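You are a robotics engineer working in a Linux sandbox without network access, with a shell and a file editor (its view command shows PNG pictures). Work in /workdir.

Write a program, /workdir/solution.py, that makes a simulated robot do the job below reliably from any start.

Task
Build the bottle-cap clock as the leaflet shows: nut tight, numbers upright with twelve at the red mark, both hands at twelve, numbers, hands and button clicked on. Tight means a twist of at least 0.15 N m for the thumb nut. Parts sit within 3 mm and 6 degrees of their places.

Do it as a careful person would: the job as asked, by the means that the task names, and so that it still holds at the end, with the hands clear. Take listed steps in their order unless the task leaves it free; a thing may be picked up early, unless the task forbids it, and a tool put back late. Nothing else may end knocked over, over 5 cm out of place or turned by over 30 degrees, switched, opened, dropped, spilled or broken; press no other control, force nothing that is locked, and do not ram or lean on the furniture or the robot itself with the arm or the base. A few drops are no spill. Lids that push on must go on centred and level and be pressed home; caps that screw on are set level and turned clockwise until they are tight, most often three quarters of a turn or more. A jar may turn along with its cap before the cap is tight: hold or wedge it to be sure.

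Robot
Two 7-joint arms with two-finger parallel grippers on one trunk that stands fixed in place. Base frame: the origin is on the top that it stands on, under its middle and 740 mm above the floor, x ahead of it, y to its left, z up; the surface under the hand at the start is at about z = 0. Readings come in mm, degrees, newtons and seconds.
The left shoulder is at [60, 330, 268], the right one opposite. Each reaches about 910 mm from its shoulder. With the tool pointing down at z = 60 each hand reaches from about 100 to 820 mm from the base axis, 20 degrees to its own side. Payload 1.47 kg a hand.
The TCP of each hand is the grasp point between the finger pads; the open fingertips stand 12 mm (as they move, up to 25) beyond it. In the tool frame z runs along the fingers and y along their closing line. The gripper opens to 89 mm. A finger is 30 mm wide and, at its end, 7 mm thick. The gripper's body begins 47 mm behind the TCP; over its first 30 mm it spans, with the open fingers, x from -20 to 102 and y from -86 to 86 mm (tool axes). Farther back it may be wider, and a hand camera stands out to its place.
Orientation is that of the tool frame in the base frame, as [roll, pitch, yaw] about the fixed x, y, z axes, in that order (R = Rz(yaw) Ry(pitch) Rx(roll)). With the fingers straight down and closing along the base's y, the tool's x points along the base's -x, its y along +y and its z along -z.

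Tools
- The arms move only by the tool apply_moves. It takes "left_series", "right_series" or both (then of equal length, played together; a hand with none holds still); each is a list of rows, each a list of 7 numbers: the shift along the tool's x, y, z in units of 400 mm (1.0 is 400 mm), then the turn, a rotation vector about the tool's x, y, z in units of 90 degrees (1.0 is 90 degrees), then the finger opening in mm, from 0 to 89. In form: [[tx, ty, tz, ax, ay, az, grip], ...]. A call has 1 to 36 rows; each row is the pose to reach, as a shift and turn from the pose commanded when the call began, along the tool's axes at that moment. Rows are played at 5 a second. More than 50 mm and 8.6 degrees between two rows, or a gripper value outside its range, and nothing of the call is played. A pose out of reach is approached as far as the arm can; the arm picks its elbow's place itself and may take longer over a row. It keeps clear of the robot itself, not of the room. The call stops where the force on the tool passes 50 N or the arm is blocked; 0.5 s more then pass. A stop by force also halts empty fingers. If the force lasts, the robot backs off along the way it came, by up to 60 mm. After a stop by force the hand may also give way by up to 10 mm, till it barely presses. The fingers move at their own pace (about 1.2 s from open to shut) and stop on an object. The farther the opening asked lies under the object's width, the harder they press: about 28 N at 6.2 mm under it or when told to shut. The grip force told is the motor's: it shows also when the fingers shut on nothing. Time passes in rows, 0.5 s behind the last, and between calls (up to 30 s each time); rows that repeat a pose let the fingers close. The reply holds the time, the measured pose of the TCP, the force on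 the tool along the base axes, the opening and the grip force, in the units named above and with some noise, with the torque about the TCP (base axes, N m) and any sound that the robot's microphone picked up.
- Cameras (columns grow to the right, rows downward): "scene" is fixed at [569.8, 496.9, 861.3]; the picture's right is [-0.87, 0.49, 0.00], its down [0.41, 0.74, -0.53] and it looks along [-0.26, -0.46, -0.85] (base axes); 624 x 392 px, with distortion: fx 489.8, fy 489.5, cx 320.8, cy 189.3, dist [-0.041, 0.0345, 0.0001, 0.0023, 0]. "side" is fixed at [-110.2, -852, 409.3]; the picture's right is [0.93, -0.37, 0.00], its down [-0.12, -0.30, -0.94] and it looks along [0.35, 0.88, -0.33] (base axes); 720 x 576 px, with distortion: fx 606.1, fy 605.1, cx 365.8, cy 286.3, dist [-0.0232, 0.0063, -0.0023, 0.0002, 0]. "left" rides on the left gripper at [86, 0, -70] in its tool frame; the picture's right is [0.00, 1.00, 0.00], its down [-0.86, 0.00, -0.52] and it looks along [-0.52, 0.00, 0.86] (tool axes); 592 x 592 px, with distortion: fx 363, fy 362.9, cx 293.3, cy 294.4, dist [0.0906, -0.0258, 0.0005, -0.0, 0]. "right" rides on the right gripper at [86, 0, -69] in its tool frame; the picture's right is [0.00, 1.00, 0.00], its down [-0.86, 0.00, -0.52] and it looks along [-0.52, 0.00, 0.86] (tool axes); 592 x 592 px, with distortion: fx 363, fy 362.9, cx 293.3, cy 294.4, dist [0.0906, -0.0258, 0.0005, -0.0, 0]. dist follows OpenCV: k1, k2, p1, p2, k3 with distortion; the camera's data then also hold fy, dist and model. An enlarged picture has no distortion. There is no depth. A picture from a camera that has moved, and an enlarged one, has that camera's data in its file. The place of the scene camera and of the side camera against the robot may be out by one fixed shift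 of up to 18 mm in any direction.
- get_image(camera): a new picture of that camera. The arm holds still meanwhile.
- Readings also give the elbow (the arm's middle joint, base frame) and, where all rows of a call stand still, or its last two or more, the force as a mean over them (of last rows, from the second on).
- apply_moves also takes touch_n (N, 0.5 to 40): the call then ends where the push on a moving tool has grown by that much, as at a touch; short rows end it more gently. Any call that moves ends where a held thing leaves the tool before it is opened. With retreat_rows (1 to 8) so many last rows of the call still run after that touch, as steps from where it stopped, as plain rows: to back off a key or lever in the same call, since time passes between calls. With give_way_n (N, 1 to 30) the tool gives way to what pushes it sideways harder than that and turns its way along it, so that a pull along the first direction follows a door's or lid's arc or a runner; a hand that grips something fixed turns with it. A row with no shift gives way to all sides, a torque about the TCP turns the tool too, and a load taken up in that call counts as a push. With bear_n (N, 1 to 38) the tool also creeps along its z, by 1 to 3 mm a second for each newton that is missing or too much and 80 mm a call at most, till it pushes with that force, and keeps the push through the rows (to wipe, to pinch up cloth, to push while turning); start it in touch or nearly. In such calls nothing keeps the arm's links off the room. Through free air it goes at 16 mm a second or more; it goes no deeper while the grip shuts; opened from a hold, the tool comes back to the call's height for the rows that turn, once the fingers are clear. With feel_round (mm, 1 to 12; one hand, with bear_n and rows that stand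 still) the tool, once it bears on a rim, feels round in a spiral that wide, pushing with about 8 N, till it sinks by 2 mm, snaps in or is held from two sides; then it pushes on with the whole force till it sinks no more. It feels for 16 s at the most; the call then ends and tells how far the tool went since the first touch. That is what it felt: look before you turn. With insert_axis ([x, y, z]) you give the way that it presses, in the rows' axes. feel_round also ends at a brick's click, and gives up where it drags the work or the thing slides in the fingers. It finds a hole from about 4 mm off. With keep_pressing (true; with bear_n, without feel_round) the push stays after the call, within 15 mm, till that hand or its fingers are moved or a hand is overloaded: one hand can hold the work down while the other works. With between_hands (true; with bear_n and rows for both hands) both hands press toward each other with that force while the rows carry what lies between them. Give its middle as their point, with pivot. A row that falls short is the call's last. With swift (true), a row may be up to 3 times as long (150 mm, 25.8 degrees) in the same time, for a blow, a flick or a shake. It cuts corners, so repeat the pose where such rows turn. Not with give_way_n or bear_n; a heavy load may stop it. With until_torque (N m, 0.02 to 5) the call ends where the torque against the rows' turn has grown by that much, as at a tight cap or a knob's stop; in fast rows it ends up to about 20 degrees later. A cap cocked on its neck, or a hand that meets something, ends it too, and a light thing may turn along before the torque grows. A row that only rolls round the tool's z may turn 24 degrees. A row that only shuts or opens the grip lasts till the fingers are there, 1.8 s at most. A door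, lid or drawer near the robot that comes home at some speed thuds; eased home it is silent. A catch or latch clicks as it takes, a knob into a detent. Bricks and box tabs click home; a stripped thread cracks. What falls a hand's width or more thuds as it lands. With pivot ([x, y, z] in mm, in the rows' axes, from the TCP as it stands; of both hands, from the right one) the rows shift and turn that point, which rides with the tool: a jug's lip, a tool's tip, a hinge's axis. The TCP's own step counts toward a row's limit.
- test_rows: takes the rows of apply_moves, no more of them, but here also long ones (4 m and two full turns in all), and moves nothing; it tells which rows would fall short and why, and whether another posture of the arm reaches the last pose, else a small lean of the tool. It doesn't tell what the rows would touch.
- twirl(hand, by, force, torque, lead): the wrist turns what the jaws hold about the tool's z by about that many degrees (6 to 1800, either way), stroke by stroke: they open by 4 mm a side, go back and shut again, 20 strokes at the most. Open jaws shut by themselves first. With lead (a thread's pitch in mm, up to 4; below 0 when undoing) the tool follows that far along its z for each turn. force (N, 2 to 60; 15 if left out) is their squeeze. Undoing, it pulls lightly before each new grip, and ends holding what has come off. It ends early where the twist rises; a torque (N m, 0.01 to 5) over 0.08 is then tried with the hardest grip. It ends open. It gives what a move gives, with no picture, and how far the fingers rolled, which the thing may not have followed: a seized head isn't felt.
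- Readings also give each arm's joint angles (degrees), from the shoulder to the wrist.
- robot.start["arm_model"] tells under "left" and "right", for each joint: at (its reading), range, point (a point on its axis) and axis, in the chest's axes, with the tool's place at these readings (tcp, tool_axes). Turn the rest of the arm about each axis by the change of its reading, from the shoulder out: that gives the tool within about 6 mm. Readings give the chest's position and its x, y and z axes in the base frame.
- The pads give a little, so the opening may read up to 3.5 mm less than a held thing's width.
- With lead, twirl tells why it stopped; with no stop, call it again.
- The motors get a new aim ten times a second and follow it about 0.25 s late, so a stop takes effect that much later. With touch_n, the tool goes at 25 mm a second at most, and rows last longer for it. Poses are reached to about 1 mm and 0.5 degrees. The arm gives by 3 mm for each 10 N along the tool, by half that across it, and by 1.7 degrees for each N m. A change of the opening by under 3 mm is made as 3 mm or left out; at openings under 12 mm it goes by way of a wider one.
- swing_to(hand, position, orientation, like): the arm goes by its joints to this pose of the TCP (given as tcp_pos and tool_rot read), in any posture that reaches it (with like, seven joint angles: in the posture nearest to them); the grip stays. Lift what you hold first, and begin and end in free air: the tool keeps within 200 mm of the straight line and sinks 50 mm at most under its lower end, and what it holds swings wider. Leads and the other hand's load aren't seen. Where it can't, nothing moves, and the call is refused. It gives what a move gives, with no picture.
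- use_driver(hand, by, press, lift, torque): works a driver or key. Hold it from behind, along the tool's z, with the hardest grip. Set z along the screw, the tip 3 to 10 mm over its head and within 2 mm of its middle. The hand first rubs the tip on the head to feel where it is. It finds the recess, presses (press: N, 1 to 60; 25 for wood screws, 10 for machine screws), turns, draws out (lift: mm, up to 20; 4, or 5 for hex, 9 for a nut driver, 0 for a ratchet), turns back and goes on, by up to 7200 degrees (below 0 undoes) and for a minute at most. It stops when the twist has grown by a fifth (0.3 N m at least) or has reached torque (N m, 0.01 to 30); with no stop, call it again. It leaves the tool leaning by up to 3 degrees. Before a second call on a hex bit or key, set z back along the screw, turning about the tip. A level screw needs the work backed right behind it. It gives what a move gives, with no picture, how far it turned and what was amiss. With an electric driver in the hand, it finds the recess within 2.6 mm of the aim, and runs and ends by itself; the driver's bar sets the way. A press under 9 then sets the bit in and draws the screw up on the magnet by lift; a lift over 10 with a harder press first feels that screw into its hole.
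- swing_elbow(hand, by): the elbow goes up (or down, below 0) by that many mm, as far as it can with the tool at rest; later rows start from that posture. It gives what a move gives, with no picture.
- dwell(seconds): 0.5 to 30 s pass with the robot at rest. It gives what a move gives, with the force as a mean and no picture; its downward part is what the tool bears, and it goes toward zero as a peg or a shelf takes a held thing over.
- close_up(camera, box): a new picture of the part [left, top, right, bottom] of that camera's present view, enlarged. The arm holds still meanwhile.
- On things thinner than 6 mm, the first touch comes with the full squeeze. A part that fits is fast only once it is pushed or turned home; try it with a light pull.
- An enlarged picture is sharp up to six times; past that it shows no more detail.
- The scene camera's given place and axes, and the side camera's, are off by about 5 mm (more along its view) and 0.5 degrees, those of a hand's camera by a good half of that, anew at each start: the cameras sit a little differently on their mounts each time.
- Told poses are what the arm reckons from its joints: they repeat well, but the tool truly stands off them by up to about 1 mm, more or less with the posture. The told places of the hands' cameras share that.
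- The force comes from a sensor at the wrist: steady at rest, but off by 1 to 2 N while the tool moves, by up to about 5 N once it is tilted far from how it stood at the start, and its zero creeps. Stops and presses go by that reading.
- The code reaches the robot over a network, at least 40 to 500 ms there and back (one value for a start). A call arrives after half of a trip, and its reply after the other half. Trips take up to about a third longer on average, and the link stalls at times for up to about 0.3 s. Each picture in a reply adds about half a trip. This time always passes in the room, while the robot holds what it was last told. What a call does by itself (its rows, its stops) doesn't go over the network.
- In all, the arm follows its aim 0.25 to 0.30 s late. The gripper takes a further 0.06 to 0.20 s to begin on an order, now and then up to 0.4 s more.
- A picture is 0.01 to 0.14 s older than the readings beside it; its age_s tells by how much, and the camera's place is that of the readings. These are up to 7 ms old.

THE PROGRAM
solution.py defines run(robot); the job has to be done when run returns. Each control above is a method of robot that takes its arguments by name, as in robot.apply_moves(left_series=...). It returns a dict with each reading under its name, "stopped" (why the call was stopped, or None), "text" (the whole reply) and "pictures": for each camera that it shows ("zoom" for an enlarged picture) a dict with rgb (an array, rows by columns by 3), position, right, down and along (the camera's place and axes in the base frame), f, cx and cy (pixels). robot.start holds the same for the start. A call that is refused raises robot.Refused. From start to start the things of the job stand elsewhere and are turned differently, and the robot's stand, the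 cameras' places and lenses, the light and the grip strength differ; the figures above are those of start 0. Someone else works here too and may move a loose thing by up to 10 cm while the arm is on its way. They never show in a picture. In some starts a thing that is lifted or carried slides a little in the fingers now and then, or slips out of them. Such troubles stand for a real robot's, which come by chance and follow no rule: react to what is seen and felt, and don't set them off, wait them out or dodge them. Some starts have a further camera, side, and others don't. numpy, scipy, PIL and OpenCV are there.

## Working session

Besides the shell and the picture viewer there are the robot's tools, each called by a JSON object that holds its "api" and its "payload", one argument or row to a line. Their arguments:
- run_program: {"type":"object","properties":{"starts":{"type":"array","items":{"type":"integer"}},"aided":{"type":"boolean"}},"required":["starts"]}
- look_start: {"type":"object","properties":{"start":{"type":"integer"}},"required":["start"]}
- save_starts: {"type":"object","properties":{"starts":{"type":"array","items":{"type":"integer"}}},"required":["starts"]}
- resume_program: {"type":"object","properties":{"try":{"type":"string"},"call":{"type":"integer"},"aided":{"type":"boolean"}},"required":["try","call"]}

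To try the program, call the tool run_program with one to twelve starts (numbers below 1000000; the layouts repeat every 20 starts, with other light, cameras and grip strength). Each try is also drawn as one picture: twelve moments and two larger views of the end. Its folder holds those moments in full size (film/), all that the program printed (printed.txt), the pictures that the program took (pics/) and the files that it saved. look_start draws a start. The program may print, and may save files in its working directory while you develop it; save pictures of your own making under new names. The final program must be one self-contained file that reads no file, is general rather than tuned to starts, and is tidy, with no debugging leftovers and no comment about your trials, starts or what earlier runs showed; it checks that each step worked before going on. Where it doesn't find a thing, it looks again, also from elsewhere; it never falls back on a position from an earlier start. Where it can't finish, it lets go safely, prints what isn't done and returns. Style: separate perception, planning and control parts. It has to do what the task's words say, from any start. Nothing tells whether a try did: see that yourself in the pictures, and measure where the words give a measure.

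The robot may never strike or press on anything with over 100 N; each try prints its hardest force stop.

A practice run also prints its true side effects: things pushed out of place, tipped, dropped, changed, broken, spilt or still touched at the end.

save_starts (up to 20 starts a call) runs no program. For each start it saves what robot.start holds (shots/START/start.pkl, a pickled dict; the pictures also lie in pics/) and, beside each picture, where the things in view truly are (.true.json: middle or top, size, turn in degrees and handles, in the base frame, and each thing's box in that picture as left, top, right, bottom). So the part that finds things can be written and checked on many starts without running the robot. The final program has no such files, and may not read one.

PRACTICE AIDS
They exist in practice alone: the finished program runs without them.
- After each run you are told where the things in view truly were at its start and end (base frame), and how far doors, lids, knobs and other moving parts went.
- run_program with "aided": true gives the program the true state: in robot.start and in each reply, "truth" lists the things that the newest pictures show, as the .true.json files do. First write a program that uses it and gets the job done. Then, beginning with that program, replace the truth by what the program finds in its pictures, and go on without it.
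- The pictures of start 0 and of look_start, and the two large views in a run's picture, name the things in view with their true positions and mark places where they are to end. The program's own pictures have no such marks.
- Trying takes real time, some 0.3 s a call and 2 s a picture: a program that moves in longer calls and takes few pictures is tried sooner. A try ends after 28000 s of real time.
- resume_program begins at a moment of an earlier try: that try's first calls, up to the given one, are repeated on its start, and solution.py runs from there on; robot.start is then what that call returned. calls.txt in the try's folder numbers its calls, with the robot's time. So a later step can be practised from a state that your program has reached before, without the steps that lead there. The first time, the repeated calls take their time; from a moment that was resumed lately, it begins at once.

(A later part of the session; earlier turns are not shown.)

```bash
cd /workdir && cat src/p3*
```

```text
# ---------------------------------------------------------------------------
# Perception: finding the things of the kit and reading the caps
# ---------------------------------------------------------------------------

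TABLE_X, TABLE_Y = (-40.0, 740.0), (-880.0, 760.0)
BACK_ROW = 655.0  # Beyond this x the table holds tall things that are no part of the job.
MAP_STEP, LABEL_STEP = 4.0, 0.3
WELL_SEEN, FULLY_SEEN, PLAINLY_SEEN = 0.55, 0.72, 0.9  # shares of a part's edges


def map_grid(x_range=TABLE_X, y_range=TABLE_Y, step=MAP_STEP):
    """Points on the plane z = 0, as an array of x by y by 3."""
    x, y = np.meshgrid(np.arange(*x_range, step), np.arange(*y_range, step), indexing="ij")
    return np.dstack([x, y, np.zeros_like(x)])


def paint_map(views, paint, grid):
    """For each point of the grid: 1 where the views show the paint, -1 where not, 0 where they show nothing."""
    total = seen = 0
    for view in views:
        pixels = view.project(grid)
        clear = sample(view.clear.astype(np.float32), pixels)
        total, seen = total + clear * (2 * sample(view.paint(paint), pixels) - 1), seen + clear
    return total / np.maximum(seen, 1)


def match_pattern(views, thing, grid, yaws, allowed=True):
    """How well at best the thing's pattern shows on the grid, from -1 to 1, and at which level pose."""
    maps = [paint_map(views, patch.paint, grid + patch.z * UP) for patch in thing.pattern]
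    half = math.ceil((0.71 * thing.size + 20) / MAP_STEP)
    best = -1.0, None
    for yaw in yaws:
        score = 0
        for patch, image in zip(thing.pattern, maps):
            kernel = np.zeros((2 * half + 1, 2 * half + 1), np.float32)
            cells = np.round(patch.points @ turn(z=yaw)[:2, :2].T / MAP_STEP).astype(int) + half
            np.add.at(kernel, tuple(cells.T), patch.weight / len(cells))
            score = score + cv2.filter2D(image, -1, kernel, borderType=cv2.BORDER_CONSTANT)
        score = np.where(allowed, score, -9) / sum(abs(patch.weight) for patch in thing.pattern)
        cell = np.unravel_index(score.argmax(), score.shape)
        if score[cell] > best[0]:
            best = float(score[cell]), frame(grid[cell]) @ turn(z=yaw)
    return best


def find_large(views, thing, height=0.0, taken=()):
    """The level pose of a large thing anywhere on the table, but not on the taken solids; or None."""
    grid = map_grid()
    allowed = np.ones(grid.shape[:2], bool)
    for solid in taken:
        allowed &= solid.distance(grid + solid.corners[:, 2].mean() * UP) > 30
    period = 90 if thing in (CRADLE, DIAL) else 180
    score, pose = match_pattern(views, thing, grid + height * UP, np.arange(-period / 2, period / 2, 5), allowed)
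    if score < 0.4:
        return None
    return fit(views, thing.shape, pose, (6, 6, 0, 0, 0, 3), (8, 5, 3, 2))


def find_near(view, thing, guess, held=False):
    """The pose of a large thing within a few cm and degrees of the guess, as one view has it; held keeps it level."""
    (x, y, z), span = place_of(guess), 0.71 * thing.size + 50
    grid = map_grid((x - span, x + span), (y - span, y + span)) + z * UP
    near = np.linalg.norm(grid - (x, y, z), axis=2) < 35
    pose = match_pattern([view], thing, grid, yaw_of(guess) + np.arange(-6, 7, 3), near)[1]
    spread = (6, 6, 0, 0, 0, 3) if held else (6, 6, 8, 1, 1, 3)
    return fit([view], thing.shape, pose, spread, (7, 5, 3.5, 2.5, 1.5, 1, 0.6))


def facing_right_way(views, thing, pose):
    """Of the four quarter turns of a square thing, the one at which the views show its front."""
    def likeness(turned):
        return sum(patch.weight * paint_map(views, patch.paint, carry(turned, [
            np.c_[patch.points, np.full(len(patch.points), patch.z)]])).mean() for patch in thing.front)

    return max((pose @ spin for spin in turns(90)), key=likeness)


def find_papers(views, taken):
    """Wedges, side by side, that hold the leaflet and the card, which lean back behind the work."""
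    grid = map_grid((470, TABLE_X[1]))
    pale = paint_map(views, "pale", grid) > 0.3
    for view in views:
        pale &= sample(view.cover(taken, grow=12).astype(np.float32), view.project(grid)) == 0
    pale = ndimage.binary_opening(ndimage.binary_closing(pale, iterations=3), np.ones((8, 8)))
    wedges = []
    for first in range(0, grid.shape[1], 10):
        points = grid[:, first:first + 10][pale[:, first:first + 10]]
        if len(points):
            foot = points[:, 0].min() - MAP_STEP
            wedges.append(Solid([(foot + x, y, z) for x, z in ((0, 0), (200, 0), (160, 300))
                                 for y in (points[:, 1].min() - MAP_STEP, points[:, 1].max() + MAP_STEP)]))
    return wedges


def blobs_of(view, part, known, height):
    """Patches that may be the part or its label and that no known solid accounts for, as (merit, view, pixel)."""
    blobs = patches_of(view, part.paint, sum(solid.hull.area for solid in part.shape.solids[:part.painted]) / 4, known, height)
    return blobs + (patches_of(view, "label", 2.4 * LABEL_RADIUS ** 2, known, height) if part.label else [])


def patches_of(view, paint, whole, known, height):
    """Sharply bounded patches of a paint whose area is about whole."""
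    open_view = view.clear & ~view.cover(known, grow=3)
    gap = max(1, round(0.5 * view.scale(view.at_height(view.size / 2, height))))
    mask = cv2.morphologyEx(((view.paint(paint) > 0.5) & open_view).astype(np.uint8), cv2.MORPH_CLOSE,
                            np.ones((2 * gap + 1, 2 * gap + 1)))
    sharp = ndimage.maximum_filter(view.slopes(), 5 if paint == "steel" else 3) / 0.1
    sharp = np.minimum(sharp, 1) * ndimage.minimum_filter(open_view, 5, mode="constant")
    blobs = []
    for outline in cv2.findContours(mask, cv2.RETR_LIST, cv2.CHAIN_APPROX_NONE)[0]:
        moments, outline = cv2.moments(outline), outline[:, 0]
        if cv2.contourArea(outline, oriented=True) < -4:
            middle = np.array([moments["m10"], moments["m01"]]) / moments["m00"]
            point = view.at_height(middle, height)
            share = (moments["m00"] + len(outline) / 2) / view.scale(point) ** 2 / whole
            if 0.25 < share < 2.6 and TABLE_X[0] < point[0] < BACK_ROW and view.rays(middle)[2] < -0.4:
                solidity = moments["m00"] / cv2.contourArea(cv2.convexHull(outline))
                merit = sharp[outline[:, 1], outline[:, 0]].mean() ** 2 * min(solidity / 0.7, 1)
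                blobs.append((merit * math.exp(-math.log(share / 1.2) ** 2 / 2), view, middle))
    return blobs


@functools.lru_cache(maxsize=None)
def orientations(period):
    """Rotations about 15 degrees apart, for a silhouette that is the same after a turn by period about z."""
    leans = [turn(z=azimuth) @ turn(y=tilt) for tilt in range(0, 181, 15)
             for azimuth in np.linspace(0, 360, max(1, round(24 * math.sin(math.radians(tilt)))), endpoint=False)]
    return np.array([lean @ turn(z=spin) for lean in leans for spin in range(0, period, 15)])


class Silhouettes:
    """Compares a part's painted area and its label with the paint that some views show about a point.

    Paint on a lookalike says little for the part, and its lack where something
    may stand in front says little against it.
    """

    def __init__(self, views, part, point, lookalikes, others):
        self.views, self.part = views, part
        self.solids = part.shape.solids[:part.painted]
        corners = np.vstack([solid.corners for solid in self.solids])
        self.core = (corners.min(axis=0) + corners.max(axis=0)) / 2
        span = 2.3 * np.linalg.norm(corners - self.core, axis=1).max()
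        self.cell = max(0.8, span / 50)
        self.side = 2 * math.ceil(span / self.cell / 2) + 1
        self.zooms = [1 / (self.cell * view.scale(point)) for view in views]
        self.paints, self.maps = [part.paint] + ["label"] * bool(part.label), []
        for view, zoom in zip(views, self.zooms):
            shows = np.array([2 * view.paint(paint) - 1 for paint in self.paints])
            doubtful = np.where(shows > 0, view.cover(lookalikes, grow=2), view.cover(others))
            shows = np.dstack(np.float32(shows * np.where(doubtful, 0.2, 1) * view.clear))
            self.maps.append(cv2.GaussianBlur(shows, (0, 0), 0.4 / zoom))

    def drawn(self, view, zoom, pose):
        """The painted area at a pose, in cells about the part's core."""
        middle = view.project(carry(pose, self.core))
        image = np.zeros((3 * self.side, 3 * self.side, len(self.paints)), np.uint8)
        areas = [(solid.corners, (255, 0)) for solid in self.solids]
        if self.part.label and faces(pose, view) > 0:
            areas.append((circle(LABEL_RADIUS, CAP_TOP, 24), (0, 255)))
        for corners, value in areas:
            cells = (view.project(carry(pose, corners)) - middle) * 3 * zoom + (len(image) - 1) / 2
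            cv2.fillConvexPoly(image, cv2.convexHull(np.round(cells * 16).astype(np.int32)), value, shift=4)
        return cv2.resize(image, (self.side,) * 2, interpolation=cv2.INTER_AREA).astype(np.float32) / 255

    def around(self, point, margin):
        """For each view the paint in cells about a point, with a margin round the silhouette."""
        half = self.side // 2 + margin
        cells = np.dstack(np.mgrid[-half:half + 1, -half:half + 1][::-1])
        return [sample(shows, view.project(point) + cells / zoom)
                for view, zoom, shows in zip(self.views, self.zooms, self.maps)]

    def search(self, point, rotations, reach, steps):
        """For each rotation: how much paint is covered at best within reach of the point, and at which pose."""
        points = point + np.mgrid[-steps:steps + 1, -steps:steps + 1, -steps:steps + 1].reshape(3, -1).T * reach / steps
        points = points[points[:, 2] > -reach / steps]
        cells = [np.round((view.project(points) - view.project(point)) * zoom).astype(int)
                 for view, zoom in zip(self.views, self.zooms)]
        margin = np.abs(cells).max()
        windows, found = self.around(point, margin), []
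        for rotation in rotations:
            pose = frame(point) @ rotation @ frame(-self.core)
            covers = sum(cv2.matchTemplate(window, self.drawn(view, zoom, pose), cv2.TM_CCORR)[y + margin, x + margin]
                         for view, zoom, window, (x, y) in zip(self.views, self.zooms, windows, map(np.transpose, cells)))
            found.append((covers.max(), frame(points[covers.argmax()] - point) @ pose))
        return sorted(found, key=lambda result: -result[0])

    def cover(self, pose):
        """How much paint is covered at a pose, and how much could be."""
        images = [self.drawn(view, zoom, pose) for view, zoom in zip(self.views, self.zooms)]
        return np.sum(np.multiply(images, self.around(carry(pose, self.core), 0))), np.sum(images)

    def candidates(self, point, period):
        """The best level pose, and the best few at any tilt that differ."""
        rough = [pose for _, pose in self.search(point, orientations(period), 24, 8)]
        rough = rough[:60] + [pose for pose in rough if tilt_of(pose) < 1][:4]
        poses = [pose for _, pose in sorted((
            self.search(carry(pose, self.core), [frame(rotation=pose[:3, :3])], 4, 4)[0] for pose in rough),
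            key=lambda result: -result[0])]
        chosen = [next(pose for pose in poses if tilt_of(pose) < 1)]
        for pose in poses:
            gaps = [gap_between(pose, other) for other in chosen[1:]]
            if len(chosen) < 4 and all(distance > self.part.size / 2 or angle > 25 for distance, angle in gaps):
                chosen.append(pose)
        return chosen


def pose_near(views, part, point, lookalikes, others):
    """The part's pose, however it lies near the point, from two or more views; None if they don't show it."""
    silhouettes = Silhouettes(views, part, point, lookalikes, others)
    candidates = silhouettes.candidates(point, 360 if part in HANDS else 90 if part is MOVEMENT else 15)
    most_cover = max(1, *(silhouettes.cover(pose)[0] for pose in candidates))
    spins = turns(90) if part is MOVEMENT else [np.eye(4), turn(z=15)] if part is NUT else [np.eye(4)]
    body = Shape(silhouettes.solids)
    best = 0, None
    for (guess, tipping), side in itertools.product(zip(candidates, (0, 12, 12, 12)), (np.eye(4), part.turned_over(np.eye(4)))):
        rough = fit(views, body, guess @ side, (3, 3, 3, tipping, tipping, 12), (4, 3, 2, 1.5, 1), part.paint, others)
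        for spin in spins:
            pose, shown = refine(views, part, rough @ spin, (2, 2, 2, 4, 4, 6), 2 if part is MOVEMENT else 1, others)
            cover, whole = silhouettes.cover(pose)
            corners = carry(pose, part.corners)
            buried = np.mean(np.min([corners[:, 2], *(solid.distance(corners) for solid in others)], axis=0) < -2.5)
            merit = shown + cover / most_cover - max(0, -2 - corners[:, 2].min()) / 10
            if part is MOVEMENT:
                merit += agreement(views, HANGER, pose, None, [*others, body.solids[0].moved(pose)]) / 2
            if merit > best[0] and shown > WELL_SEEN and shown + cover / whole > 1.05 and buried < 0.3:
                best = merit, pose
    return best[1]


def pose_in_fingers(view, part, guess, middle):
    """The pose of a held part, which may have slid about the middle of the grip, and the share of it that shows."""
    def refined(start):
        return refine([view], part, start, (1.5, 1.5, 0.5, 3, 3, 4), 2)

    pivot = frame(middle, view.tool[:3, :3])
    slides = [pivot @ motion(sign * step) @ inverse(pivot)
              for step in np.diag((4, 0, 3, 9, 9, 9)) if step.any() for sign in (1, -1)]
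    pose, shown = refined(guess)
    for _ in range(4):
        if shown > PLAINLY_SEEN:
            break
        best = max((refined(slide @ pose) for slide in slides), key=lambda found: found[1])
        if best[1] < shown + 0.04:
            break
        pose, shown = best
    return refined(pose) if gap_between(guess, pose)[1] > 3 else (pose, shown)


def hand_on_shaft(view, hand, seat, others):
    """The pose of a hand that hangs at any turn on the shaft, and the share of it that shows.

    A loose hand rests above its seat, and its blade droops.
    """
    reach = hand.corners[:, 0].max()
    along = np.arange(13, reach - 5, 2.0)
    probes = np.array([[(x, y, 1.4) for x in along] for y in (0, -9, 9)])
    shows = np.where(view.clear, view.paint(hand.paint) - 0.5, 0).astype(np.float32)
    found = []
    for height, droop in ((0, 0), (2, 0), (2, 5), (7, 3)):
        poses = [shift(z=height) @ seat @ spin @ turn(y=droop) for spin in turns(1.5)]
        blade, *flanks = np.array([sample(shows, view.project(carry(pose, probes))).mean(axis=1) for pose in poses]).T
        guess = poses[ndimage.uniform_filter1d(2 * blade - sum(flanks), 7, mode="wrap").argmax()]
        pose, shown = refine([view], hand, guess, (0.7, 0.7, 1.5, 3, 3, 5), 3, others)
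        in_view = sample(view.clear.astype(np.float32), view.project(carry(pose, probes[:1]))).mean()
        found.append((pose, shown if in_view > 0.6 else 0.0))
    return max(found, key=lambda result: result[1])


def refine(views, part, guess, spread, reach, others=()):
    """The part's pose within reach of the guess, and the share of its edges that show there."""
    reaches = [step for step in (3, 2, 1.4, 1, 0.7, 0.5, 0.4) if step <= reach]
    if not part.label:
        pose = fit(views, part.shape, guess, spread, reaches, None, others)
        return pose, share_shown(views, part.shape, pose, None, others)
    facing = sorted((view for view in views if faces(guess, view) > 0.25), key=lambda view: -faces(guess, view))
    if facing:
        score, start = match_label(facing[0], part, guess, reach + 3)
        if score > 0.65:
            pose = fit(facing, part.label, frame(place_of(guess), start[:3, :3]), spread, (0.7, 0.5, 0.4, 0.3), None, others, start)
            shown = share_shown(facing, part.label, pose, None, others)
            return pose, shown if shown > PLAINLY_SEEN or read_label(facing[0], pose, 2)[1] is part else 0.0
        if faces(guess, facing[0]) > 0.4:
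            return guess, 0.0
    pose = fit(views, part.shape, guess, (*spread[:5], 0), [*reaches[:-2], 1], part.paint, others)
    inside = [sample(view.paint(part.paint), view.project(carry(pose, [circle(6, CAP_TOP)]))).mean()
              for view in views if faces(pose, view) < -0.6]
    if np.mean(inside or [1]) < 0.3:
        return pose, 0.0
    return pose, 0.5 + 0.3 * share_shown(views, part.shape, pose, part.paint, others)


def faces(pose, view):
    """How squarely the top of a thing faces the camera, from -1 to 1."""
    return unit(place_of(view.pose) - place_of(pose)) @ pose[:3, 2]


def share_shown(views, shape, pose, paint, others):
    """The share of a shape's edges that show; between several views the arm's own errors are allowed for."""
    if len(views) == 1:
        return agreement(views, shape, pose, paint, others)
    own_poses = [fit([view], shape, pose, (0.3, 0.3, 0.3, 0, 0, 0), (1, 0.5), paint, others) for view in views]
    return np.mean([agreement([view], shape, own, paint, others) for view, own in zip(views, own_poses)])


@functools.lru_cache(maxsize=None)
def label_kernels(number):
    """The disc of a label, and for each 5 degrees of turn its print with mean 0 and length 1."""
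    half = round(10.2 / LABEL_STEP)
    disc = (np.hypot(*np.mgrid[-half:half + 1, -half:half + 1]) <= half).astype(np.float32)
    kernels = []
    for spin in turns(5):
        ink = np.zeros(disc.shape, np.uint8)
        outlines = [np.round((carry(spin, outline)[:, 1::-1] / LABEL_STEP + half) * 16).astype(np.int32)
                    for outline in number_outlines(number)]
        ink = cv2.GaussianBlur(cv2.fillPoly(ink, outlines, 255, shift=4).astype(np.float32), (0, 0), 0.8)
        kernel = (ink[disc > 0].mean() - ink) * disc
        kernels.append((spin, kernel / length(kernel)))
    return disc, kernels


def match_label(view, cap, guess, reach):
    """How well at best the cap's number shows within reach of the guess, from 0 to 1, and at which pose."""
    disc, kernels = label_kernels(cap.number)
    span = (len(disc) // 2 + round(reach / LABEL_STEP)) * LABEL_STEP
    grid = map_grid(*[(-span, span + LABEL_STEP / 2)] * 2, LABEL_STEP)
    image = sample(view.smooth.max(axis=2), view.project(carry(guess, grid + CAP_TOP * UP))) + 10
    paper = cv2.morphologyEx(image, cv2.MORPH_CLOSE, cv2.getStructuringElement(cv2.MORPH_ELLIPSE, (15, 15)))
    image = 200 * (image / paper - 1)
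    sums, squares = (cv2.matchTemplate(values, disc, cv2.TM_CCORR) for values in (image, image * image))
    contrast = np.sqrt(np.maximum(squares - sums ** 2 / disc.sum(), 25 * disc.sum()))
    best = 0.0, guess
    for spin, kernel in kernels:
        score = cv2.matchTemplate(image, kernel, cv2.TM_CCORR) / contrast
        row, column = np.unravel_index(score.argmax(), score.shape)
        if score[row, column] > best[0]:
            best = float(score[row, column]), guess @ frame(grid[row + len(disc) // 2, column + len(disc) // 2]) @ spin
    return best


def read_label(view, guess, reach):
    """The cap whose number shows best within reach of the guess, as (score, cap, pose)."""
    matches = [(*match_label(view, cap, guess, reach), cap) for cap in CAPS]
    score, pose, cap = max(matches, key=lambda match: match[0])
    return score, cap, pose


def read_tray(view, tray):
    """The poses of the caps that the view shows on the tray's posts."""
    labels = sorted((read_label(view, tray @ frame(place), 5) for place in TRAY_PLACES), key=lambda label: label[0])
    return {cap: pose for score, cap, pose in labels if score > 0.8}


def bare_table(views, grid):
    """For each point of the grid, how far the nearest spot is that the views don't show as bare table."""
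    bare = ndimage.binary_closing(paint_map(views, "table", grid) > 0)
    return ndimage.distance_transform_edt(bare) * MAP_STEP
```

```bash
cd /workdir && cat src/p4*
```

```text
# ---------------------------------------------------------------------------
# Planning: what an arm reaches, what is in the way, and how to take a part
# ---------------------------------------------------------------------------

GRASP_ROOM, RELEASE_ROOM = 8.0, 4.0
LIFT, HOVER, HEADROOM = 14.0, 35.0, 15.0
WALL_ROOM = 660.0  # how far to the left of the cradle the tool may go
MOST_CHECKS = 1500


class Chain:
    """The joints of one arm, as the robot describes them, and the solids of the other arm when that is parked."""

    def __init__(self, start, side):
        model = start["arm_model"][side]
        chest = frame(start["chest position"], np.array(start["chest axes"]).T)
        self.rest, self.limits = np.array(model["at"]), np.array(model["range"])
        self.points = carry(chest, model["point"])
        self.axes = unit(np.array(model["axis"]) @ chest[:3, :3].T)
        self.tool = chest @ frame(model["tcp"], Rotation.from_matrix(np.array(model["tool_axes"]).T).as_matrix())
        self.foot = self.points[0] * (1, 1, 0)
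        self.roll_sense = -np.sign(self.axes[6] @ self.tool[:3, 2])
        self.neighbour = []

    def forward(self, angles):
        """The tool's pose, and a point on each joint's axis with that axis."""
        swings = Rotation.from_rotvec(self.axes * (angles - self.rest)[:, None], degrees=True).as_matrix()
        pose, points, axes = np.eye(4), [], []
        for point, axis, swing in zip(self.points, self.axes, swings):
            points.append(carry(pose, point))
            axes.append(pose[:3, :3] @ axis)
            pose = pose @ frame(point - swing @ point, swing)
        return pose @ self.tool, np.array(points), np.array(axes)

    def solve(self, tool):
        """Joint angles for a tool pose, with the elbow up and room to spare; None out of reach."""
        azimuth, *_, roll = self.polar(tool)
        angles = np.array([azimuth * self.axes[0, 2], 0, 0, 110, 0, 70, self.roll_sense * roll])
        spare = np.array([5, 5, 5, 3, 5, 5, 10])
        for _ in range(30):
            pose, points, axes = self.forward(angles)
            miss = np.r_[(place_of(tool) - place_of(pose)) / 300, np.radians(six_of(tool @ inverse(pose))[3:])]
            if length(miss) < 1e-3:
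                return angles
            slopes = np.vstack([np.cross(axes, place_of(pose) - points).T / 300, axes.T])
            slopes[:, 2] = 0
            step = slopes.T @ np.linalg.solve(slopes @ slopes.T + 1e-4 * np.eye(6), miss)
            angles = angles + np.degrees(step) * min(1, 0.5 / np.abs(step).max())
            angles = np.clip(angles, self.limits[:, 0] + spare, self.limits[:, 1] - spare)
        return None

    def solids(self, tool):
        """The room that the arm takes up at a tool pose."""
        points = self.forward(self.solve(tool))[1]
        ball = unit(np.array([way for way in itertools.product((-1.0, 0.0, 1.0), repeat=3) if any(way)]))
        joints = [points[1] + 85 * ball, points[3] + 85 * ball, points[5] + 95 * ball, place_of(tool) + 115 * ball]
        return [Solid(np.vstack(ends)) for ends in zip(joints, joints[1:])]

    def polar(self, tool, angles=None):
        """A tool pose as azimuth, radius and height about the foot, two angles of lean and the roll."""
        x, y, z = place_of(tool) - self.foot
        azimuth = bearing((x, y))
        local = turn(z=-azimuth) @ tool @ turn(x=180)
        lean = unit(np.cross(UP, local[:3, 2])) * tilt_of(local)
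        roll = yaw_of(turn(*-lean) @ local)
        if angles is not None:
            roll = self.roll_sense * angles[6] + wrap(roll - self.roll_sense * angles[6])
        return np.array([azimuth, math.hypot(x, y), z, lean[0], lean[1], roll])

    def from_polar(self, values):
        azimuth, radius, z, lean_x, lean_y, roll = values
        return (frame(self.foot) @ turn(z=azimuth) @ shift(radius, 0, z) @ turn(lean_x, lean_y)
                @ turn(z=roll) @ turn(x=180))


def is_colourless(part):
    return bool(part.label) or part.paint in ("black", "steel")


class Bench:
    """Where the things on the table are known to be, and which parts are fitted."""

    def __init__(self, chains):
        self.poses, self.fitted = {}, []
        self.robot = [turned_body([(60, 0), (60, 330)], 12, centre)
                      for centre in [(10, 0)] + [chain.foot[:2] for chain in chains]]
        self.back_row = box((BACK_ROW + 15, TABLE_X[1] + 100), TABLE_Y, (0, 230))
        self.papers, self.stands, self.bare_spots = [], [], []

    def solids(self, thing):
        return [solid.moved(self.poses[thing]) for solid in (*thing.shape.solids, *thing.posts)]

    def obstacles(self, without=None):
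        return ([*self.robot, self.back_row, *self.papers, *self.stands]
                + [solid for thing in self.poses if thing is not without for solid in self.solids(thing)])

    def near(self, point, without, within=150):
        """The solids that may hide something at the point."""
        return [solid for solid in self.obstacles(without) if solid.distance(point) < within and solid.high[2] > point[2]]

    def lookalikes(self, part):
        """Solids in which the part's paint may show without being the part."""
        alike = [other for other in self.poses if isinstance(other, Part) and other not in (part, MOVEMENT)
                 and (other.paint == part.paint or (is_colourless(other) and is_colourless(part)))]
        solids = [solid for other in alike for solid in self.solids(other)]
        if MOVEMENT in self.fitted:
            solids += [solid.moved(self.poses[MOVEMENT]) for solid in SHAFT.solids]
        if DIAL in self.poses and part.paint == "red":
            solids.append(prism(RED_MARK[:, :2], (DIAL_FACE - 1, DIAL_FACE)).moved(self.poses[DIAL]))
        return self.robot + self.papers + solids

    def lies_on(self, thing, point):
        return thing.shape.solids[0].distance(carry(inverse(self.poses[thing]), point) * (1, 1, 0) + UP) < 0

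    def move(self, thing, pose):
        """Takes a new pose for a thing; what is fitted to the board or lies on the tray moves along."""
        change, riders = pose @ inverse(self.poses[thing]), self.fitted if thing is DIAL else []
        if thing is TRAY:
            riders = [cap for cap in CAPS if cap in self.poses and self.lies_on(TRAY, place_of(self.poses[cap]))]
        self.poses.update({rider: change @ self.poses[rider] for rider in riders})
        self.poses[thing] = pose

    def way_off_robot(self, part, pose):
        """A level shift that takes a part away from a column of the robot, if it stands right beside one."""
        cloud = part_cloud(part).moved(shift(z=2) @ pose)
        column = min(self.robot, key=lambda solid: solid.distance(cloud.points).min())
        away = unit((place_of(pose) - column.corners.mean(axis=0)) * (1, 1, 0))
        wanted = 25 - column.distance(cloud.points).min()
        others = [solid for solid in self.obstacles(part) if solid is not column]
        return away * (wanted > 0 and max(0, cloud.free_run(others, away, 1, wanted + 3)))

    def seat(self, part):
        """The pose in which the part is to end; the board's lies halfway between the cradle's middle and the shaft."""
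        base = self.poses[CRADLE if part in (MOVEMENT, DIAL) else DIAL]
        if part is MOVEMENT:
            x, y = 0, 0
        elif part.number:
            x, y, _ = peg_place(part.number)
        else:
            x, y, _ = carry(inverse(base) @ self.poses[MOVEMENT], (0, 0, 45)) * (0.5 if part is DIAL else 1)
        return base @ shift(x, y, SEATS[part].height)

    def free_spots(self, part, point, count=3):
        """Places on the bare table with room for the part and the fingers, those near a point and roomy first."""
        places, spots = np.reshape(self.bare_spots, (-1, 3)), []
        room = np.min([solid.distance(places + 5 * UP) for solid in self.obstacles(part)], axis=0)
        order = np.argsort(np.linalg.norm(places - point, axis=1) - 1.5 * np.minimum(room, 110))
        for place in places[order[room[order] > 40 + part.size / 3]]:
            if len(spots) < count and all(length(place - other) > 70 for other in spots):
                spots.append(place)
        return spots


@dataclass
class Cloud:
    """Points on a moving thing, each with the room that it needs."""
    points: np.ndarray
    radii: np.ndarray

    @staticmethod
    def around(solids, step, radius):
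        points = np.vstack([solid.skin(step) for solid in solids])
        return Cloud(points, np.full(len(points), float(radius)))

    def moved(self, pose):
        return Cloud(carry(pose, self.points), self.radii)

    def __add__(self, other):
        return Cloud(np.vstack([self.points, other.points]), np.r_[self.radii, other.radii])

    def clearance(self, obstacles, enough=12.0):
        """The least distance to the table and the obstacles, up to enough."""
        least = min(enough, (self.points[:, 2] - self.radii).min())
        low = self.points - (self.radii + enough)[:, None]
        high = self.points + (self.radii + enough)[:, None]
        lowest, highest = low.min(axis=0), high.max(axis=0)
        for solid in obstacles:
            if np.all(solid.low < highest) and np.all(solid.high > lowest):
                near = np.flatnonzero(low[:, 2] < solid.high[2])
                near = near[np.all((low[near] < solid.high) & (high[near] > solid.low), axis=1)]
                if len(near):
                    least = min(least, (solid.distance(self.points[near]) - self.radii[near]).min())
        return least

    def room_below(self, obstacles, margin):
        """How far the points can sink and still keep a margin."""
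        depth = 0.0
        for _ in range(8):
            step = self.moved(shift(z=-depth)).clearance(obstacles, 40) - margin
            if step < 1:
                break
            depth += step
        return depth

    def free_run(self, obstacles, way, margin, most):
        """How far, up to most, the points can move along a way and still keep a margin; below 0 if they lack it now."""
        runs = np.arange(0, most + 3.5, 3)
        return next((run for run in runs if self.moved(frame(run * way)).clearance(obstacles, 2) < margin), runs[-1]) - 3


@functools.lru_cache(maxsize=None)
def finger_cloud(opening, room=0):
    """The fingers at an opening, and opened by room from there."""
    clouds = [Cloud.around(finger_solids(width, fingertip(opening)), 2.5, 0) for width in {opening, opening + room}]
    cloud = functools.reduce(Cloud.__add__, clouds)
    behind = fingertip(opening) - cloud.points[:, 2]
    keep = (behind < 12) | (np.arange(len(behind)) % 5 == 0)
    return Cloud(cloud.points[keep], np.interp(behind[keep], (12, 30), (0, 4)))


@functools.lru_cache(maxsize=None)
def body_cloud(opening):
    return Cloud.around(body_solids(opening), 12, 8)


def hand_cloud(opening):
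    return finger_cloud(opening) + body_cloud(opening)


@functools.lru_cache(maxsize=None)
def part_cloud(part):
    return Cloud.around(part.shape.solids, max(2.0, np.ptp(part.corners) / 25), 0)


def arm_fits(chain, tool, opening, obstacles):
    """Whether the arm can hold the tool there with its body, wrist and forearm clear."""
    obstacles = [*obstacles, *chain.neighbour]
    if body_cloud(round(opening)).moved(tool).clearance(obstacles) < 0:
        return False
    angles = chain.solve(tool)
    if angles is None:
        return False
    points = chain.forward(angles)[1]
    forearm = Cloud(np.linspace(points[3], points[5], 8), np.full(8, 62.0))
    return forearm.clearance([solid for solid in obstacles if solid.distance(chain.foot + UP) > 0]) >= 0


def tool_fits(chain, tool, opening, obstacles):
    return (finger_cloud(round(opening)).moved(tool).clearance(obstacles) > 8
            and arm_fits(chain, tool, opening, obstacles))


def parking_pose(chain, bench):
    """High up and swung out to the arm's own side; on the left, only as far as the wall beyond the table allows."""
    aside = -280
    if chain.foot[1] > 0:
        aside = np.clip(bench.poses[CRADLE][1, 3] + WALL_ROOM - chain.foot[1], 0, 280) if CRADLE in bench.poses else 0
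    return chain.from_polar((math.degrees(math.asin(aside / 290)), 290, 330, 0, 0, 0))


def overhead_pose(arm, eye):
    """The tool pose at which the camera looks straight down from the eye, with the fingers on its far side."""
    for spin in sorted(range(-180, 180, 10), key=abs):
        tool = frame(eye, axes_from(-UP, heading(90 + spin))) @ inverse(arm.mount)
        if arm.chain.solve(tool) is not None:
            return tool
    raise Trouble(f"the {arm.side} camera cannot look down from {eye}")


def vantages(arm, point, height, wanted_roll, visited, obstacles):
    """Yields tool poses near a roll, each unlike the others, that show the point from a side not yet visited."""
    chain, (ahead, _, behind) = arm.chain, place_of(arm.mount)
    azimuth, stands, offered = bearing(point - chain.foot), [], []

    def sight(tool):
        return unit(place_of(tool @ arm.mount) - point)

    for roll, lean, slant in itertools.product(range(-150, 151, 15), (0, -15, 15, -30, 30), (25, 10, 35)):
        tool = (pointing_down(point, azimuth + roll, lean)
                @ shift(x=(height - behind) * math.tan(math.radians(slant)) - ahead, z=-height))
        alike = sum(max(0, 0.5 - length(sight(tool) - sight(other))) for other in visited)
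        stands.append((abs(roll - wanted_roll) / 60 + abs(slant - 25) / 30 + strain(chain, tool) + 8 * alike, tool))
    for _, tool in sorted(stands, key=lambda stand: stand[0])[:200]:
        if all(wrists_apart(tool, other) for other in offered) and tool_fits(chain, tool, arm.opening, obstacles):
            offered.append(tool)
            yield tool


def wrists_apart(tool, other):
    return length(carry(tool, (0, 0, -250)) - carry(other, (0, 0, -250))) > 35


def routes(chain, start, angles, goal, cloud, obstacles, low=False):
    """Clear ways between two tool poses, the low ones first: up, round the arm's foot and down.

    If low is asked for, the first way follows the tops of what it passes over.
    """
    obstacles = [*obstacles, *chain.neighbour]
    first, last = chain.polar(start, angles), chain.polar(goal, chain.solve(goal))
    change = np.abs(last - first)
    count = max(1, math.ceil(max(change[0] * max(first[1], last[1]) / 1400, change[1] / 25, *(change[3:] / 8))))
    wanted = min(10, *(cloud.moved(pose).clearance(obstacles) - 1 for pose in (start, goal)))
    line, top = np.linspace(first, last, 2 * count + 1), max(first[2], last[2])
    heights = [np.minimum(line[:, 2] + 80, top), line[:, 2]] + [top + rise for rise in (0, 20, 45, 80, 130, 200)]
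    bulges = (0, 0), (0, -60), (0, 60), (15, 0), (-15, 0), (30, -30), (-30, -30)
    for height, bulge in itertools.product(heights[0 if change[2] > 20 else 2:], bulges):
        way = line.copy()
        way[:, 2] = height
        way[:, :2] += np.outer(np.sin(np.linspace(0, math.pi, len(way))), bulge)
        poses = [chain.from_polar(values) for values in way]
        if all(cloud.moved(pose).clearance(obstacles) >= wanted for pose in poses):
            if low:
                dips = np.array([cloud.moved(pose).room_below(obstacles, HEADROOM) for pose in poses])
                dips = ndimage.minimum_filter1d(dips, 5)
                dips[[0, -1]] = np.minimum(dips, way[:, 2] - line[:, 2])[[0, -1]]
                yield [shift(z=-dip) @ pose for dip, pose in zip(dips[::2], poses[::2])] + [goal]
                low = False
            yield poses[::2] + [goal]


@dataclass
class Plan:
    """How to move a part: the grip, the tool's pose on the part, where that is to end, and the room to open."""
    chain: Chain
    grip: Grip
    grasp: np.ndarray
    target: np.ndarray
    room: float


def grasp_on(grip, hold, lean, aside=0.0, depth=0.0):
    """The tool's pose on a part; the middle of the band lies aside on the pads and depth behind their tips."""
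    return (hold @ shift(z=np.mean(grip.band)) @ turn(x=180) @ turn(y=lean)
            @ shift(x=-aside, z=depth - fingertip(grip.width)))


@functools.lru_cache(maxsize=None)
def seatings(grip, lean):
    """Places for a part on the pads as (cost, aside, depth), those that hold it best first."""
    if grip.by_corners:
        return [(0.0, -math.copysign(PAD_HALF_WIDTH, lean), 3.0)] if 15 < abs(lean) < 35 else []
    line = np.linspace((0, 0, grip.band[0]), (0, 0, grip.band[1]), 12)
    options = []
    for aside, depth in itertools.product((0, -5, 5, -9, 9, -11.5, 11.5, -14, 14), np.arange(-1, 8, 0.5)):
        x, _, z = carry(inverse(grasp_on(grip, np.eye(4), lean, aside, depth)), line).T
        inside = np.minimum(PAD_HALF_WIDTH - np.abs(x), fingertip(grip.width) - z)
        held = np.clip(inside / 2.5, 0, 1).mean()
        if held > 0.35:
            options.append((2 * (1 - held) + 0.03 * abs(aside) + 0.02 * depth, aside, depth))
    return sorted(options)


def fixed_targets(part, seat):
    """The poses in which a part is let go in its seat."""
    poses = [shift(z=SEATS[part].drop) @ seat @ spin for spin in turns(part.period)]
    return lambda chain, grasp: [(0, pose, 0) for pose in poses]


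def resting_targets(part, spots, tilt, leeway, most_drop):
    """Poses in which a part can be let go over one of the spots, within leeway of a tilt."""
    corners, middle, body = part.corners, part.middle, body_cloud(round(part.width + GRASP_ROOM))

    def targets(chain, grasp):
        options = []
        for lean in range(-70, 71, 5):
            pose = pointing_down((0, 0, 0), 0, lean) @ inverse(grasp)
            if abs(tilt_of(pose) - tilt) <= leeway:
                pose = shift(*-carry(pose, middle)[:2], -carry(pose, corners)[:, 2].min()) @ pose
                drop = max(0, 2 - body.moved(pose @ grasp).clearance(()))
                if drop <= most_drop:
                    options.append((abs(tilt_of(pose) - tilt) / 8 + drop / 3, lean, shift(z=drop) @ pose, most_drop - drop))
        options.sort(key=lambda option: option[0] + lean_strain(abs(option[1])))
        return [(cost + 0.2 * rank, frame(spot) @ turn(z=bearing(spot - chain.foot) + roll) @ pose, slack)
                for cost, _, pose, slack in options[:5] for rank, spot in enumerate(spots) for roll in (0, 90, -90, 150)]

    return targets


def ways_to_rest(part, tilt):
    """How a part at this tilt may be set down, as (tilt, leeway, most drop), the best way first.

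    What can't be set upright in one go is laid on its side, and what lies in
    a corner is at least brought into the open.
    """
    ways = [(0, part.topple, 3)]
    if tilt > 105 and not part.number:
        ways.append((90, 12, 14))
    if tilt > 60:
        ways += [(0, part.topple, 40), (0, part.topple, 72), (90 if tilt < 135 and not part.number else 180, 30, 3)]
    return ways


def plan_moves(chains, part, source, targets, obstacles, most_effort):
    """Yields plans for taking a part from its source to one of the targets, the best first.

    targets(chain, grasp) lists (cost, pose of the part, how much higher it may be let go).
    The first chain is preferred. Candidates are only checked in full at the head of the queue.
    """
    queue, order, checked = [], itertools.count(), 0
    spaces = {grip: Space(part, grip, obstacles) for grip in part.grips}
    holds = [(grip, hold) for grip in part.grips for hold in grip.holds]
    for chain, (grip, hold), lean in itertools.product(chains, holds, range(-180, 180, 10)):
        effort = strain(chain, source @ grasp_on(grip, hold, lean)) + 0.7 * (chain is not chains[0])
        if effort < most_effort:
            queue.append((effort + grip.cost + hindrance(part, hold), next(order), (chain, grip, hold, lean, None)))
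    heapq.heapify(queue)
    while queue:
        cost, _, entry = heapq.heappop(queue)
        if isinstance(entry, Plan):
            if has_route(entry, part, source, obstacles):
                yield entry
            elif checked > MOST_CHECKS:
                return
            checked += 50
            continue
        chain, grip, hold, lean, target = entry
        grasp, space, raised = grasp_on(grip, hold, lean), spaces[grip], shift(z=grip.graze) @ source
        if target is None:
            options = targets(chain, grasp)
            if options and space.best_seating(chain, hold, lean, raised):
                for extra, *target in options:
                    extra += strain(chain, target[0] @ grasp)
                    heapq.heappush(queue, (cost + extra, next(order), (chain, grip, hold, lean, target)))
        elif checked < MOST_CHECKS:
            checked += 1
            best = space.best_seating(chain, hold, lean, raised, *target)
            if best:
                heapq.heappush(queue, (cost + best[0] - 1.0, next(order), best[1]))


def has_route(plan, part, source, obstacles):
    start, goal = (shift(z=height) @ pose @ plan.grasp for height, pose in ((LIFT, source), (HOVER, plan.target)))
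    cloud = hand_cloud(round(plan.grip.width)) + part_cloud(part).moved(inverse(plan.grasp))
    return any(routes(plan.chain, start, plan.chain.solve(start), goal, cloud, obstacles))


def plan_drags(chains, part, pose, obstacles):
    """Yields ways to draw a part along with the shut fingers on its top, as (chain, tool, shift), the best first."""
    body = carry(pose, part.shape.solids[0].corners)
    top = np.r_[body[:, :2].mean(axis=0), body[:, 2].max() - 1]
    near = [solid for solid in obstacles if solid.distance(top) < 150]
    sliding, drags = part_cloud(part).moved(shift(z=1.5) @ pose), []
    walls = [solid for solid in near if solid.high[2] > sliding.points[:, 2].min()]
    margin = min(sliding.clearance(near), 0) - 1
    for angle in range(0, 360, 15):
        way = heading(angle)
        free = sliding.free_run(near, way, margin, 60)
        for spin, back, lean in itertools.product((0, 90, 180, 270), (0, part.width / 3), (0, 30)):
            tool = pointing_down(top - back * way, angle + spin, lean) @ shift(15 * bool(lean), 0, -fingertip(0))
            run = finger_cloud(0).moved(tool).free_run(near, way, 0.7, free) if free > 8 else 0
            room = min([40, *(solid.distance(body.mean(axis=0) + run * way) for solid in walls)])
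            drags += [(strain(chain, tool) + (back - run - room) / 8, chain, tool, run * way) for chain in chains if run > 8]
    for _, chain, tool, way in sorted(drags, key=lambda drag: drag[0]):
        if all(arm_fits(chain, frame(step) @ tool, 0, obstacles) for step in (HOVER * UP, 0 * way, way)):
            yield chain, tool, way


class Space:
    """The room that the obstacles leave to a hand that holds a part; answers are kept."""

    def __init__(self, part, grip, obstacles):
        self.part, self.grip, self.obstacles = part, grip, obstacles
        self.width, self.answers = round(grip.width), {}
        self.tips = np.array([(x, y * self.width / 2, fingertip(self.width)) for x in (-16, 16) for y in (-1, 1)])
        self.body = np.vstack([solid.corners for solid in body_solids(self.width + GRASP_ROOM)])

    def recall(self, question, pose, decimals, work_out):
        key = question, (np.round(pose[:3] * (20, 20, 20, 1), decimals) + 0.0).tobytes()
        if key not in self.answers:
            self.answers[key] = work_out()
        return self.answers[key]

    def admits(self, chain, tool):
        """Whether the arm fits in there and on its way up from there."""
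        return self.recall(chain, tool, 0, lambda: all(
            arm_fits(chain, shift(z=z) @ tool, self.width + GRASP_ROOM, self.obstacles) for z in (0, HOVER + 15)))

    def spare(self, tool, room):
        """How far the fingers stay from everything, shut or opened by room."""
        near = self.recall(None, frame(place_of(tool) / 20), 0, lambda: [
            solid for solid in self.obstacles if solid.distance(place_of(tool)) < 130])
        return self.recall(room, tool, 1, lambda: finger_cloud(self.width, room).moved(tool).clearance(near, 1.5))

    def shortfall(self, tool):
        """By how much the hand has to be raised to keep clear of the table."""
        return max(0.0, *(margin - carry(tool, points)[:, 2].min() for points, margin in ((self.tips, 1), (self.body, 9))))

    def best_seating(self, chain, hold, lean, source, target=None, slack=0.0):
        """The plan with the firmest grasp that is clear at the source and at the target, with its cost; or None."""
        grip, best, ends = self.grip, None, [source] + [target] * (target is not None)
        if not all(self.admits(chain, pose @ grasp_on(grip, hold, lean)) for pose in ends):
            return None
        middle = carry(hold, (0, 0, np.mean(grip.band)))
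        own = [solid for solid in self.part.shape.solids if 0 < solid.distance(middle) < 60]
        for cost, aside, depth in seatings(grip, lean):
            if best and (cost >= best[0] or target is None):
                break
            grasp = grasp_on(grip, hold, lean, aside, depth)
            rise = self.shortfall(ends[-1] @ grasp)
            if rise > slack or self.shortfall(source @ grasp) > 0 or (best and cost + rise / 3 >= best[0]):
                continue
            poses = [*ends[:-1], shift(z=rise + 0.5 * bool(rise)) @ ends[-1]]
            spare = min(self.spare(pose @ grasp, RELEASE_ROOM) for pose in poses)
            fingers = carry(grasp, finger_cloud(self.width, RELEASE_ROOM).points)
            if spare < 0.7 or any(solid.distance(fingers).min() < 0.7 for solid in own):
                continue
            if all(self.admits(chain, pose @ grasp) for pose in poses):
                for extra, room in ((0, GRASP_ROOM), (0.5, RELEASE_ROOM)):
                    least = min(spare, self.spare(source @ grasp, room))
                    total = cost + extra + rise / 3 + 0.8 * (1.5 - least)
                    if least >= 0.7 and (best is None or total < best[0]):
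                        best = total, Plan(chain, grip, grasp, poses[-1], room)
        return best


def strain(chain, tool):
    """A cost for tool poses that lean, roll far, or lie near the ends of the arm's reach or near the other arm."""
    offset = place_of(tool) - chain.foot
    roll = abs(wrap(yaw_of(tool) - bearing(offset)))
    radius = length(offset[:2])
    lean = math.degrees(math.acos(min(1.0, max(-1.0, -tool[2, 2]))))
    from_other = length((place_of(tool) - 200 * tool[:3, 2] - chain.foot * (1, -1, 0))[:2])
    return (lean_strain(lean) + 0.3 * (roll / 180) ** 2 + max(radius - 620, 250 - radius, 0) / 150
            + max(260 - from_other, 0) / 40)


def lean_strain(lean):
    return lean / 15 + (max(lean - 40, 0) / 20) ** 2


def hindrance(part, hold):
    """A cost for holds in which the camera sees little of a hand's blade."""
    return 0.3 * abs(hold[1, 0]) if part in HANDS else 0
```

```bash
cd /workdir && cat src/p5*
```

```text
# ---------------------------------------------------------------------------
# Control: one arm with its fingers and its camera
# ---------------------------------------------------------------------------

STIFFNESS = 3.3  # N at most for each mm that the arm is told to go beyond a touch
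THREAD_PITCH = 1.0


class Arm:
    def __init__(self, robot, side):
        self.robot, self.side = robot, side
        self.chain = Chain(robot.start, side)
        self.lens = Lens()
        self.load, self.clicked = None, False
        self.note(robot.start)
        self.reckon()
        self.opening = min(self.width, 89.0)
        self.camera = robot.start["pictures"][side]
        self.mount = inverse(self.tool) @ told_pose(self.camera)

    def note(self, reply):
        rotation = Rotation.from_euler("xyz", reply[f"{self.side}_tool_rot"], degrees=True)
        self.tool = frame(reply[f"{self.side}_tcp_pos"], rotation.as_matrix())
        self.angles = np.array(reply[f"{self.side}_joint angles"])
        self.force = np.array(reply[f"{self.side}_contact_force"])
        self.width = reply[f"{self.side}_gripper_width"]
        self.reply = reply
        self.listen(reply)

    def listen(self, reply):
        self.clicked |= bool(re.search(r"heard.*(snap|click)", reply["text"]))

    def reckon(self, aim=None):
        """Keeps track of the commanded pose, from which rows count; the tool strays about it a little."""
        self.readings = 1 if aim is None else min(self.readings + 1, 6)
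        self.aim = self.tool if aim is None else aim @ motion(six_of(inverse(aim) @ self.tool) / self.readings)

    def rows(self, poses):
        """The rows that lead through the poses; their turns run on past half a circle."""
        rows, before = [], np.zeros(3)
        for pose in poses:
            six = six_of(inverse(self.aim) @ pose)
            before = min((six[3:] - extra * unit(six[3:]) for extra in (0, 360)), key=lambda way: length(way - before))
            rows.append([*map(float, six[:3] / 400), *map(float, before / 90), self.opening])
        return {f"{self.side}_series": rows}

    def play(self, poses, pace=40.0, rest=0, **options):
        """Moves through the poses, pace mm a row at most; tells why it was stopped, if it was."""
        steps = subdivide([self.aim, *poses], pace)
        steps += steps[-1:] * rest
        while steps:
            count = 1
            while count < min(len(steps), 36) and gap_between(self.aim, steps[count])[1] < 165:
                count += 1
            start, end = self.aim, steps[count - 1]
            self.note(self.robot.apply_moves(**self.rows(steps[:count]), **options))
            if self.reply["stopped"] and "touch_n" in options:
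                way = unit(place_of(end) - place_of(start))
                self.aim = frame(place_of(start) + way * (way @ (place_of(self.tool) - place_of(start))), end[:3, :3])
            elif self.reply["stopped"] or "bear_n" in options or gap_between(self.tool, end)[0] > 2:
                self.reckon()
            elif gap_between(start, end)[0] > 10:
                self.reckon(end)
            else:
                self.aim = end
            if self.reply["stopped"]:
                return self.reply["stopped"]
            steps = steps[count:]
        return None

    def rehearse(self, poses):
        """What the robot says of a way through the poses, without moving."""
        reply = self.robot.test_rows(**self.rows(poses[::math.ceil(len(poses) / 30)] + poses[-1:]))
        self.listen(reply)
        return reply["text"]

    def follow(self, way, pace=40.0):
        """Moves along a way that should be free; tells whether the arm got to its end."""
        stopped = self.play(way, pace, rest=1)
        if stopped:
            raise Trouble(f"the {self.side} arm was {stopped.split(';')[0]}")
        distance, angle = gap_between(self.tool, way[-1])
        return distance < 4 and angle < 4

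    def move(self, pose, pace=40.0):
        if not self.follow([pose], pace):
            raise Trouble(f"the {self.side} arm fell short of its goal")

    def back_off(self, way, pace=15.0):
        """Shifts the tool; where the robot stands in its own way, the wrist unwinds or a load also moves aside."""
        sense = np.sign(self.chain.polar(self.tool, self.angles)[5])
        asides = [far * heading(angle) for far in (15, 40) for angle in (0, 45, -45, 90, -90)] if self.load else []
        goals = [frame(way + aside) @ self.aim for aside in (0, *asides)]
        goals += [goals[0] @ turn(z=sense * unwinding) for unwinding in (10, 25, 50, 90)]
        goal = next((goal for goal in goals if "fall short" not in self.rehearse(subdivide([self.aim, goal], pace))), goals[0])
        self.move(goal, pace)

    def feel_to(self, pose, push=3.0, pace=3.0):
        """Moves gently toward a pose until something pushes back; tells how many mm are left."""
        way = unit(place_of(pose) - place_of(self.aim))
        self.play([pose], pace, touch_n=push)
        return float(way @ (place_of(pose) - place_of(self.tool)))

    def press(self, force):
        """From a touch, pushes down harder and harder until it clicks or has this force, and eases off again."""
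        touch, unloaded = self.aim, self.force[2]
        for _ in range(6):
            missing = force - (self.force[2] - unloaded)
            if self.clicked or missing < 2:
                break
            self.bear(shift(z=-min(missing, 15) / STIFFNESS - 0.5) @ self.aim, 1.0)
        self.bear(shift(z=-0.5) @ touch, 3.0)

    def bear(self, pose, pace):
        """Commands a pose against something that holds the tool back."""
        self.note(self.robot.apply_moves(**self.rows(subdivide([self.aim, pose], pace) + [pose] * 2)))
        self.aim = pose
        if self.reply["stopped"]:
            self.reckon()
            if self.load or "left the tool" not in self.reply["stopped"]:
                raise Trouble(f"a press was {self.reply['stopped'].split(';')[0]}")

    def screw(self, by, torque):
        """Turns what stands between the jaws, following its thread; tells whether it became tight."""
        self.note(self.robot.twirl(hand=self.side, by=by, force=15, torque=torque, lead=math.copysign(THREAD_PITCH, by)))
        self.opening = self.width
        tight = "rose to the torque" in (self.reply["stopped"] or "")
        self.reckon()
        return tight

    def way_to(self, goal, obstacles=()):
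        """A clear way to the goal that the arm can follow, or None."""
        cloud = hand_cloud(round(self.width if self.load else max(self.width, self.opening)))
        if self.load:
            cloud += part_cloud(self.load.part).moved(self.load.hold)
        ways = routes(self.chain, self.aim, self.angles, goal, cloud, obstacles, low=bool(self.load) and self.load.part is not DIAL)
        for way in itertools.islice(ways, 6):
            verdict = self.rehearse(way)
            if "fall short" not in verdict:
                return way
            if "no clear posture reaches the last pose" in verdict:
                break
        return None

    def reach_any(self, goals, obstacles):
        """Goes to the first of the goals that the arm can get to; tells whether there was one."""
        ways = (self.way_to(goal, obstacles) for goal in goals)
        return any(way and self.follow(way) for way in ways)

    def travel(self, goal, obstacles):
        if not self.reach_any([goal, goal], obstacles):
            raise Trouble(f"the {self.side} arm found no clear way")

    def swing(self, goal):
        """Goes by the joints, through free air, and ends with the elbow up."""
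        angles = self.chain.solve(goal)
        if angles is None:
            raise Trouble(f"a pose is out of the {self.side} arm's reach")
        orientation = Rotation.from_matrix(goal[:3, :3]).as_euler("xyz", degrees=True)
        self.note(self.robot.swing_to(hand=self.side, position=place_of(goal).tolist(),
                                      orientation=orientation.tolist(), like=angles.tolist()))
        self.wait()
        self.reckon()

    def is_holding(self):
        return -4 < self.width - self.load.width < 2

    def wait(self, seconds=0.5):
        self.note(self.robot.dwell(seconds=seconds))

    def set_fingers(self, opening):
        self.opening = float(np.clip(opening, 0, 89))
        self.play([self.aim], rest=1)

    def look(self, point=None, size=None):
        """A view of a field size mm wide around a point, or of all that the camera sees."""
        rows, columns = self.camera["rgb"].shape[:2]
        window = [0, 0, columns, rows]
        if point is not None:
            seen = carry(inverse(self.tool @ self.mount @ self.lens.offset), point)
            flat = seen[:2] / max(seen[2], 1.0)
            flat *= 1 + self.camera["dist"][0] * min(flat @ flat, 1.0)
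            half = np.clip(self.camera["f"] * size / 2 / max(seen[2], 1.0), columns / 12, min(rows, columns) / 2)
            middle = np.clip(flat * self.camera["f"] + (self.camera["cx"], self.camera["cy"]),
                             half, (columns - half, rows - half))
            window = [*(middle - half), *(middle + half)]
        reply = self.robot.close_up(camera=self.side, box=[float(edge) for edge in window])
        self.listen(reply)
        return View(reply["pictures"]["zoom"], self.lens, self.tool, finger_solids(self.width))


@dataclass
class Load:
    """A part in the fingers, its width there, its pose in the tool's frame, and where it came from."""
    part: Part
    width: float
    hold: np.ndarray
    source: np.ndarray


def subdivide(poses, pace, sweep=8.0):
    """The poses after the first, with steps between them of at most pace mm and sweep degrees."""
    steps = []
    for before, after in zip(poses, poses[1:]):
        six = six_of(inverse(before) @ after)
        count = max(1, math.ceil(max(length(six[:3]) / pace, length(six[3:]) / sweep)))
        steps += [before @ motion(six * k / count) for k in range(1, count + 1)]
    return steps
```

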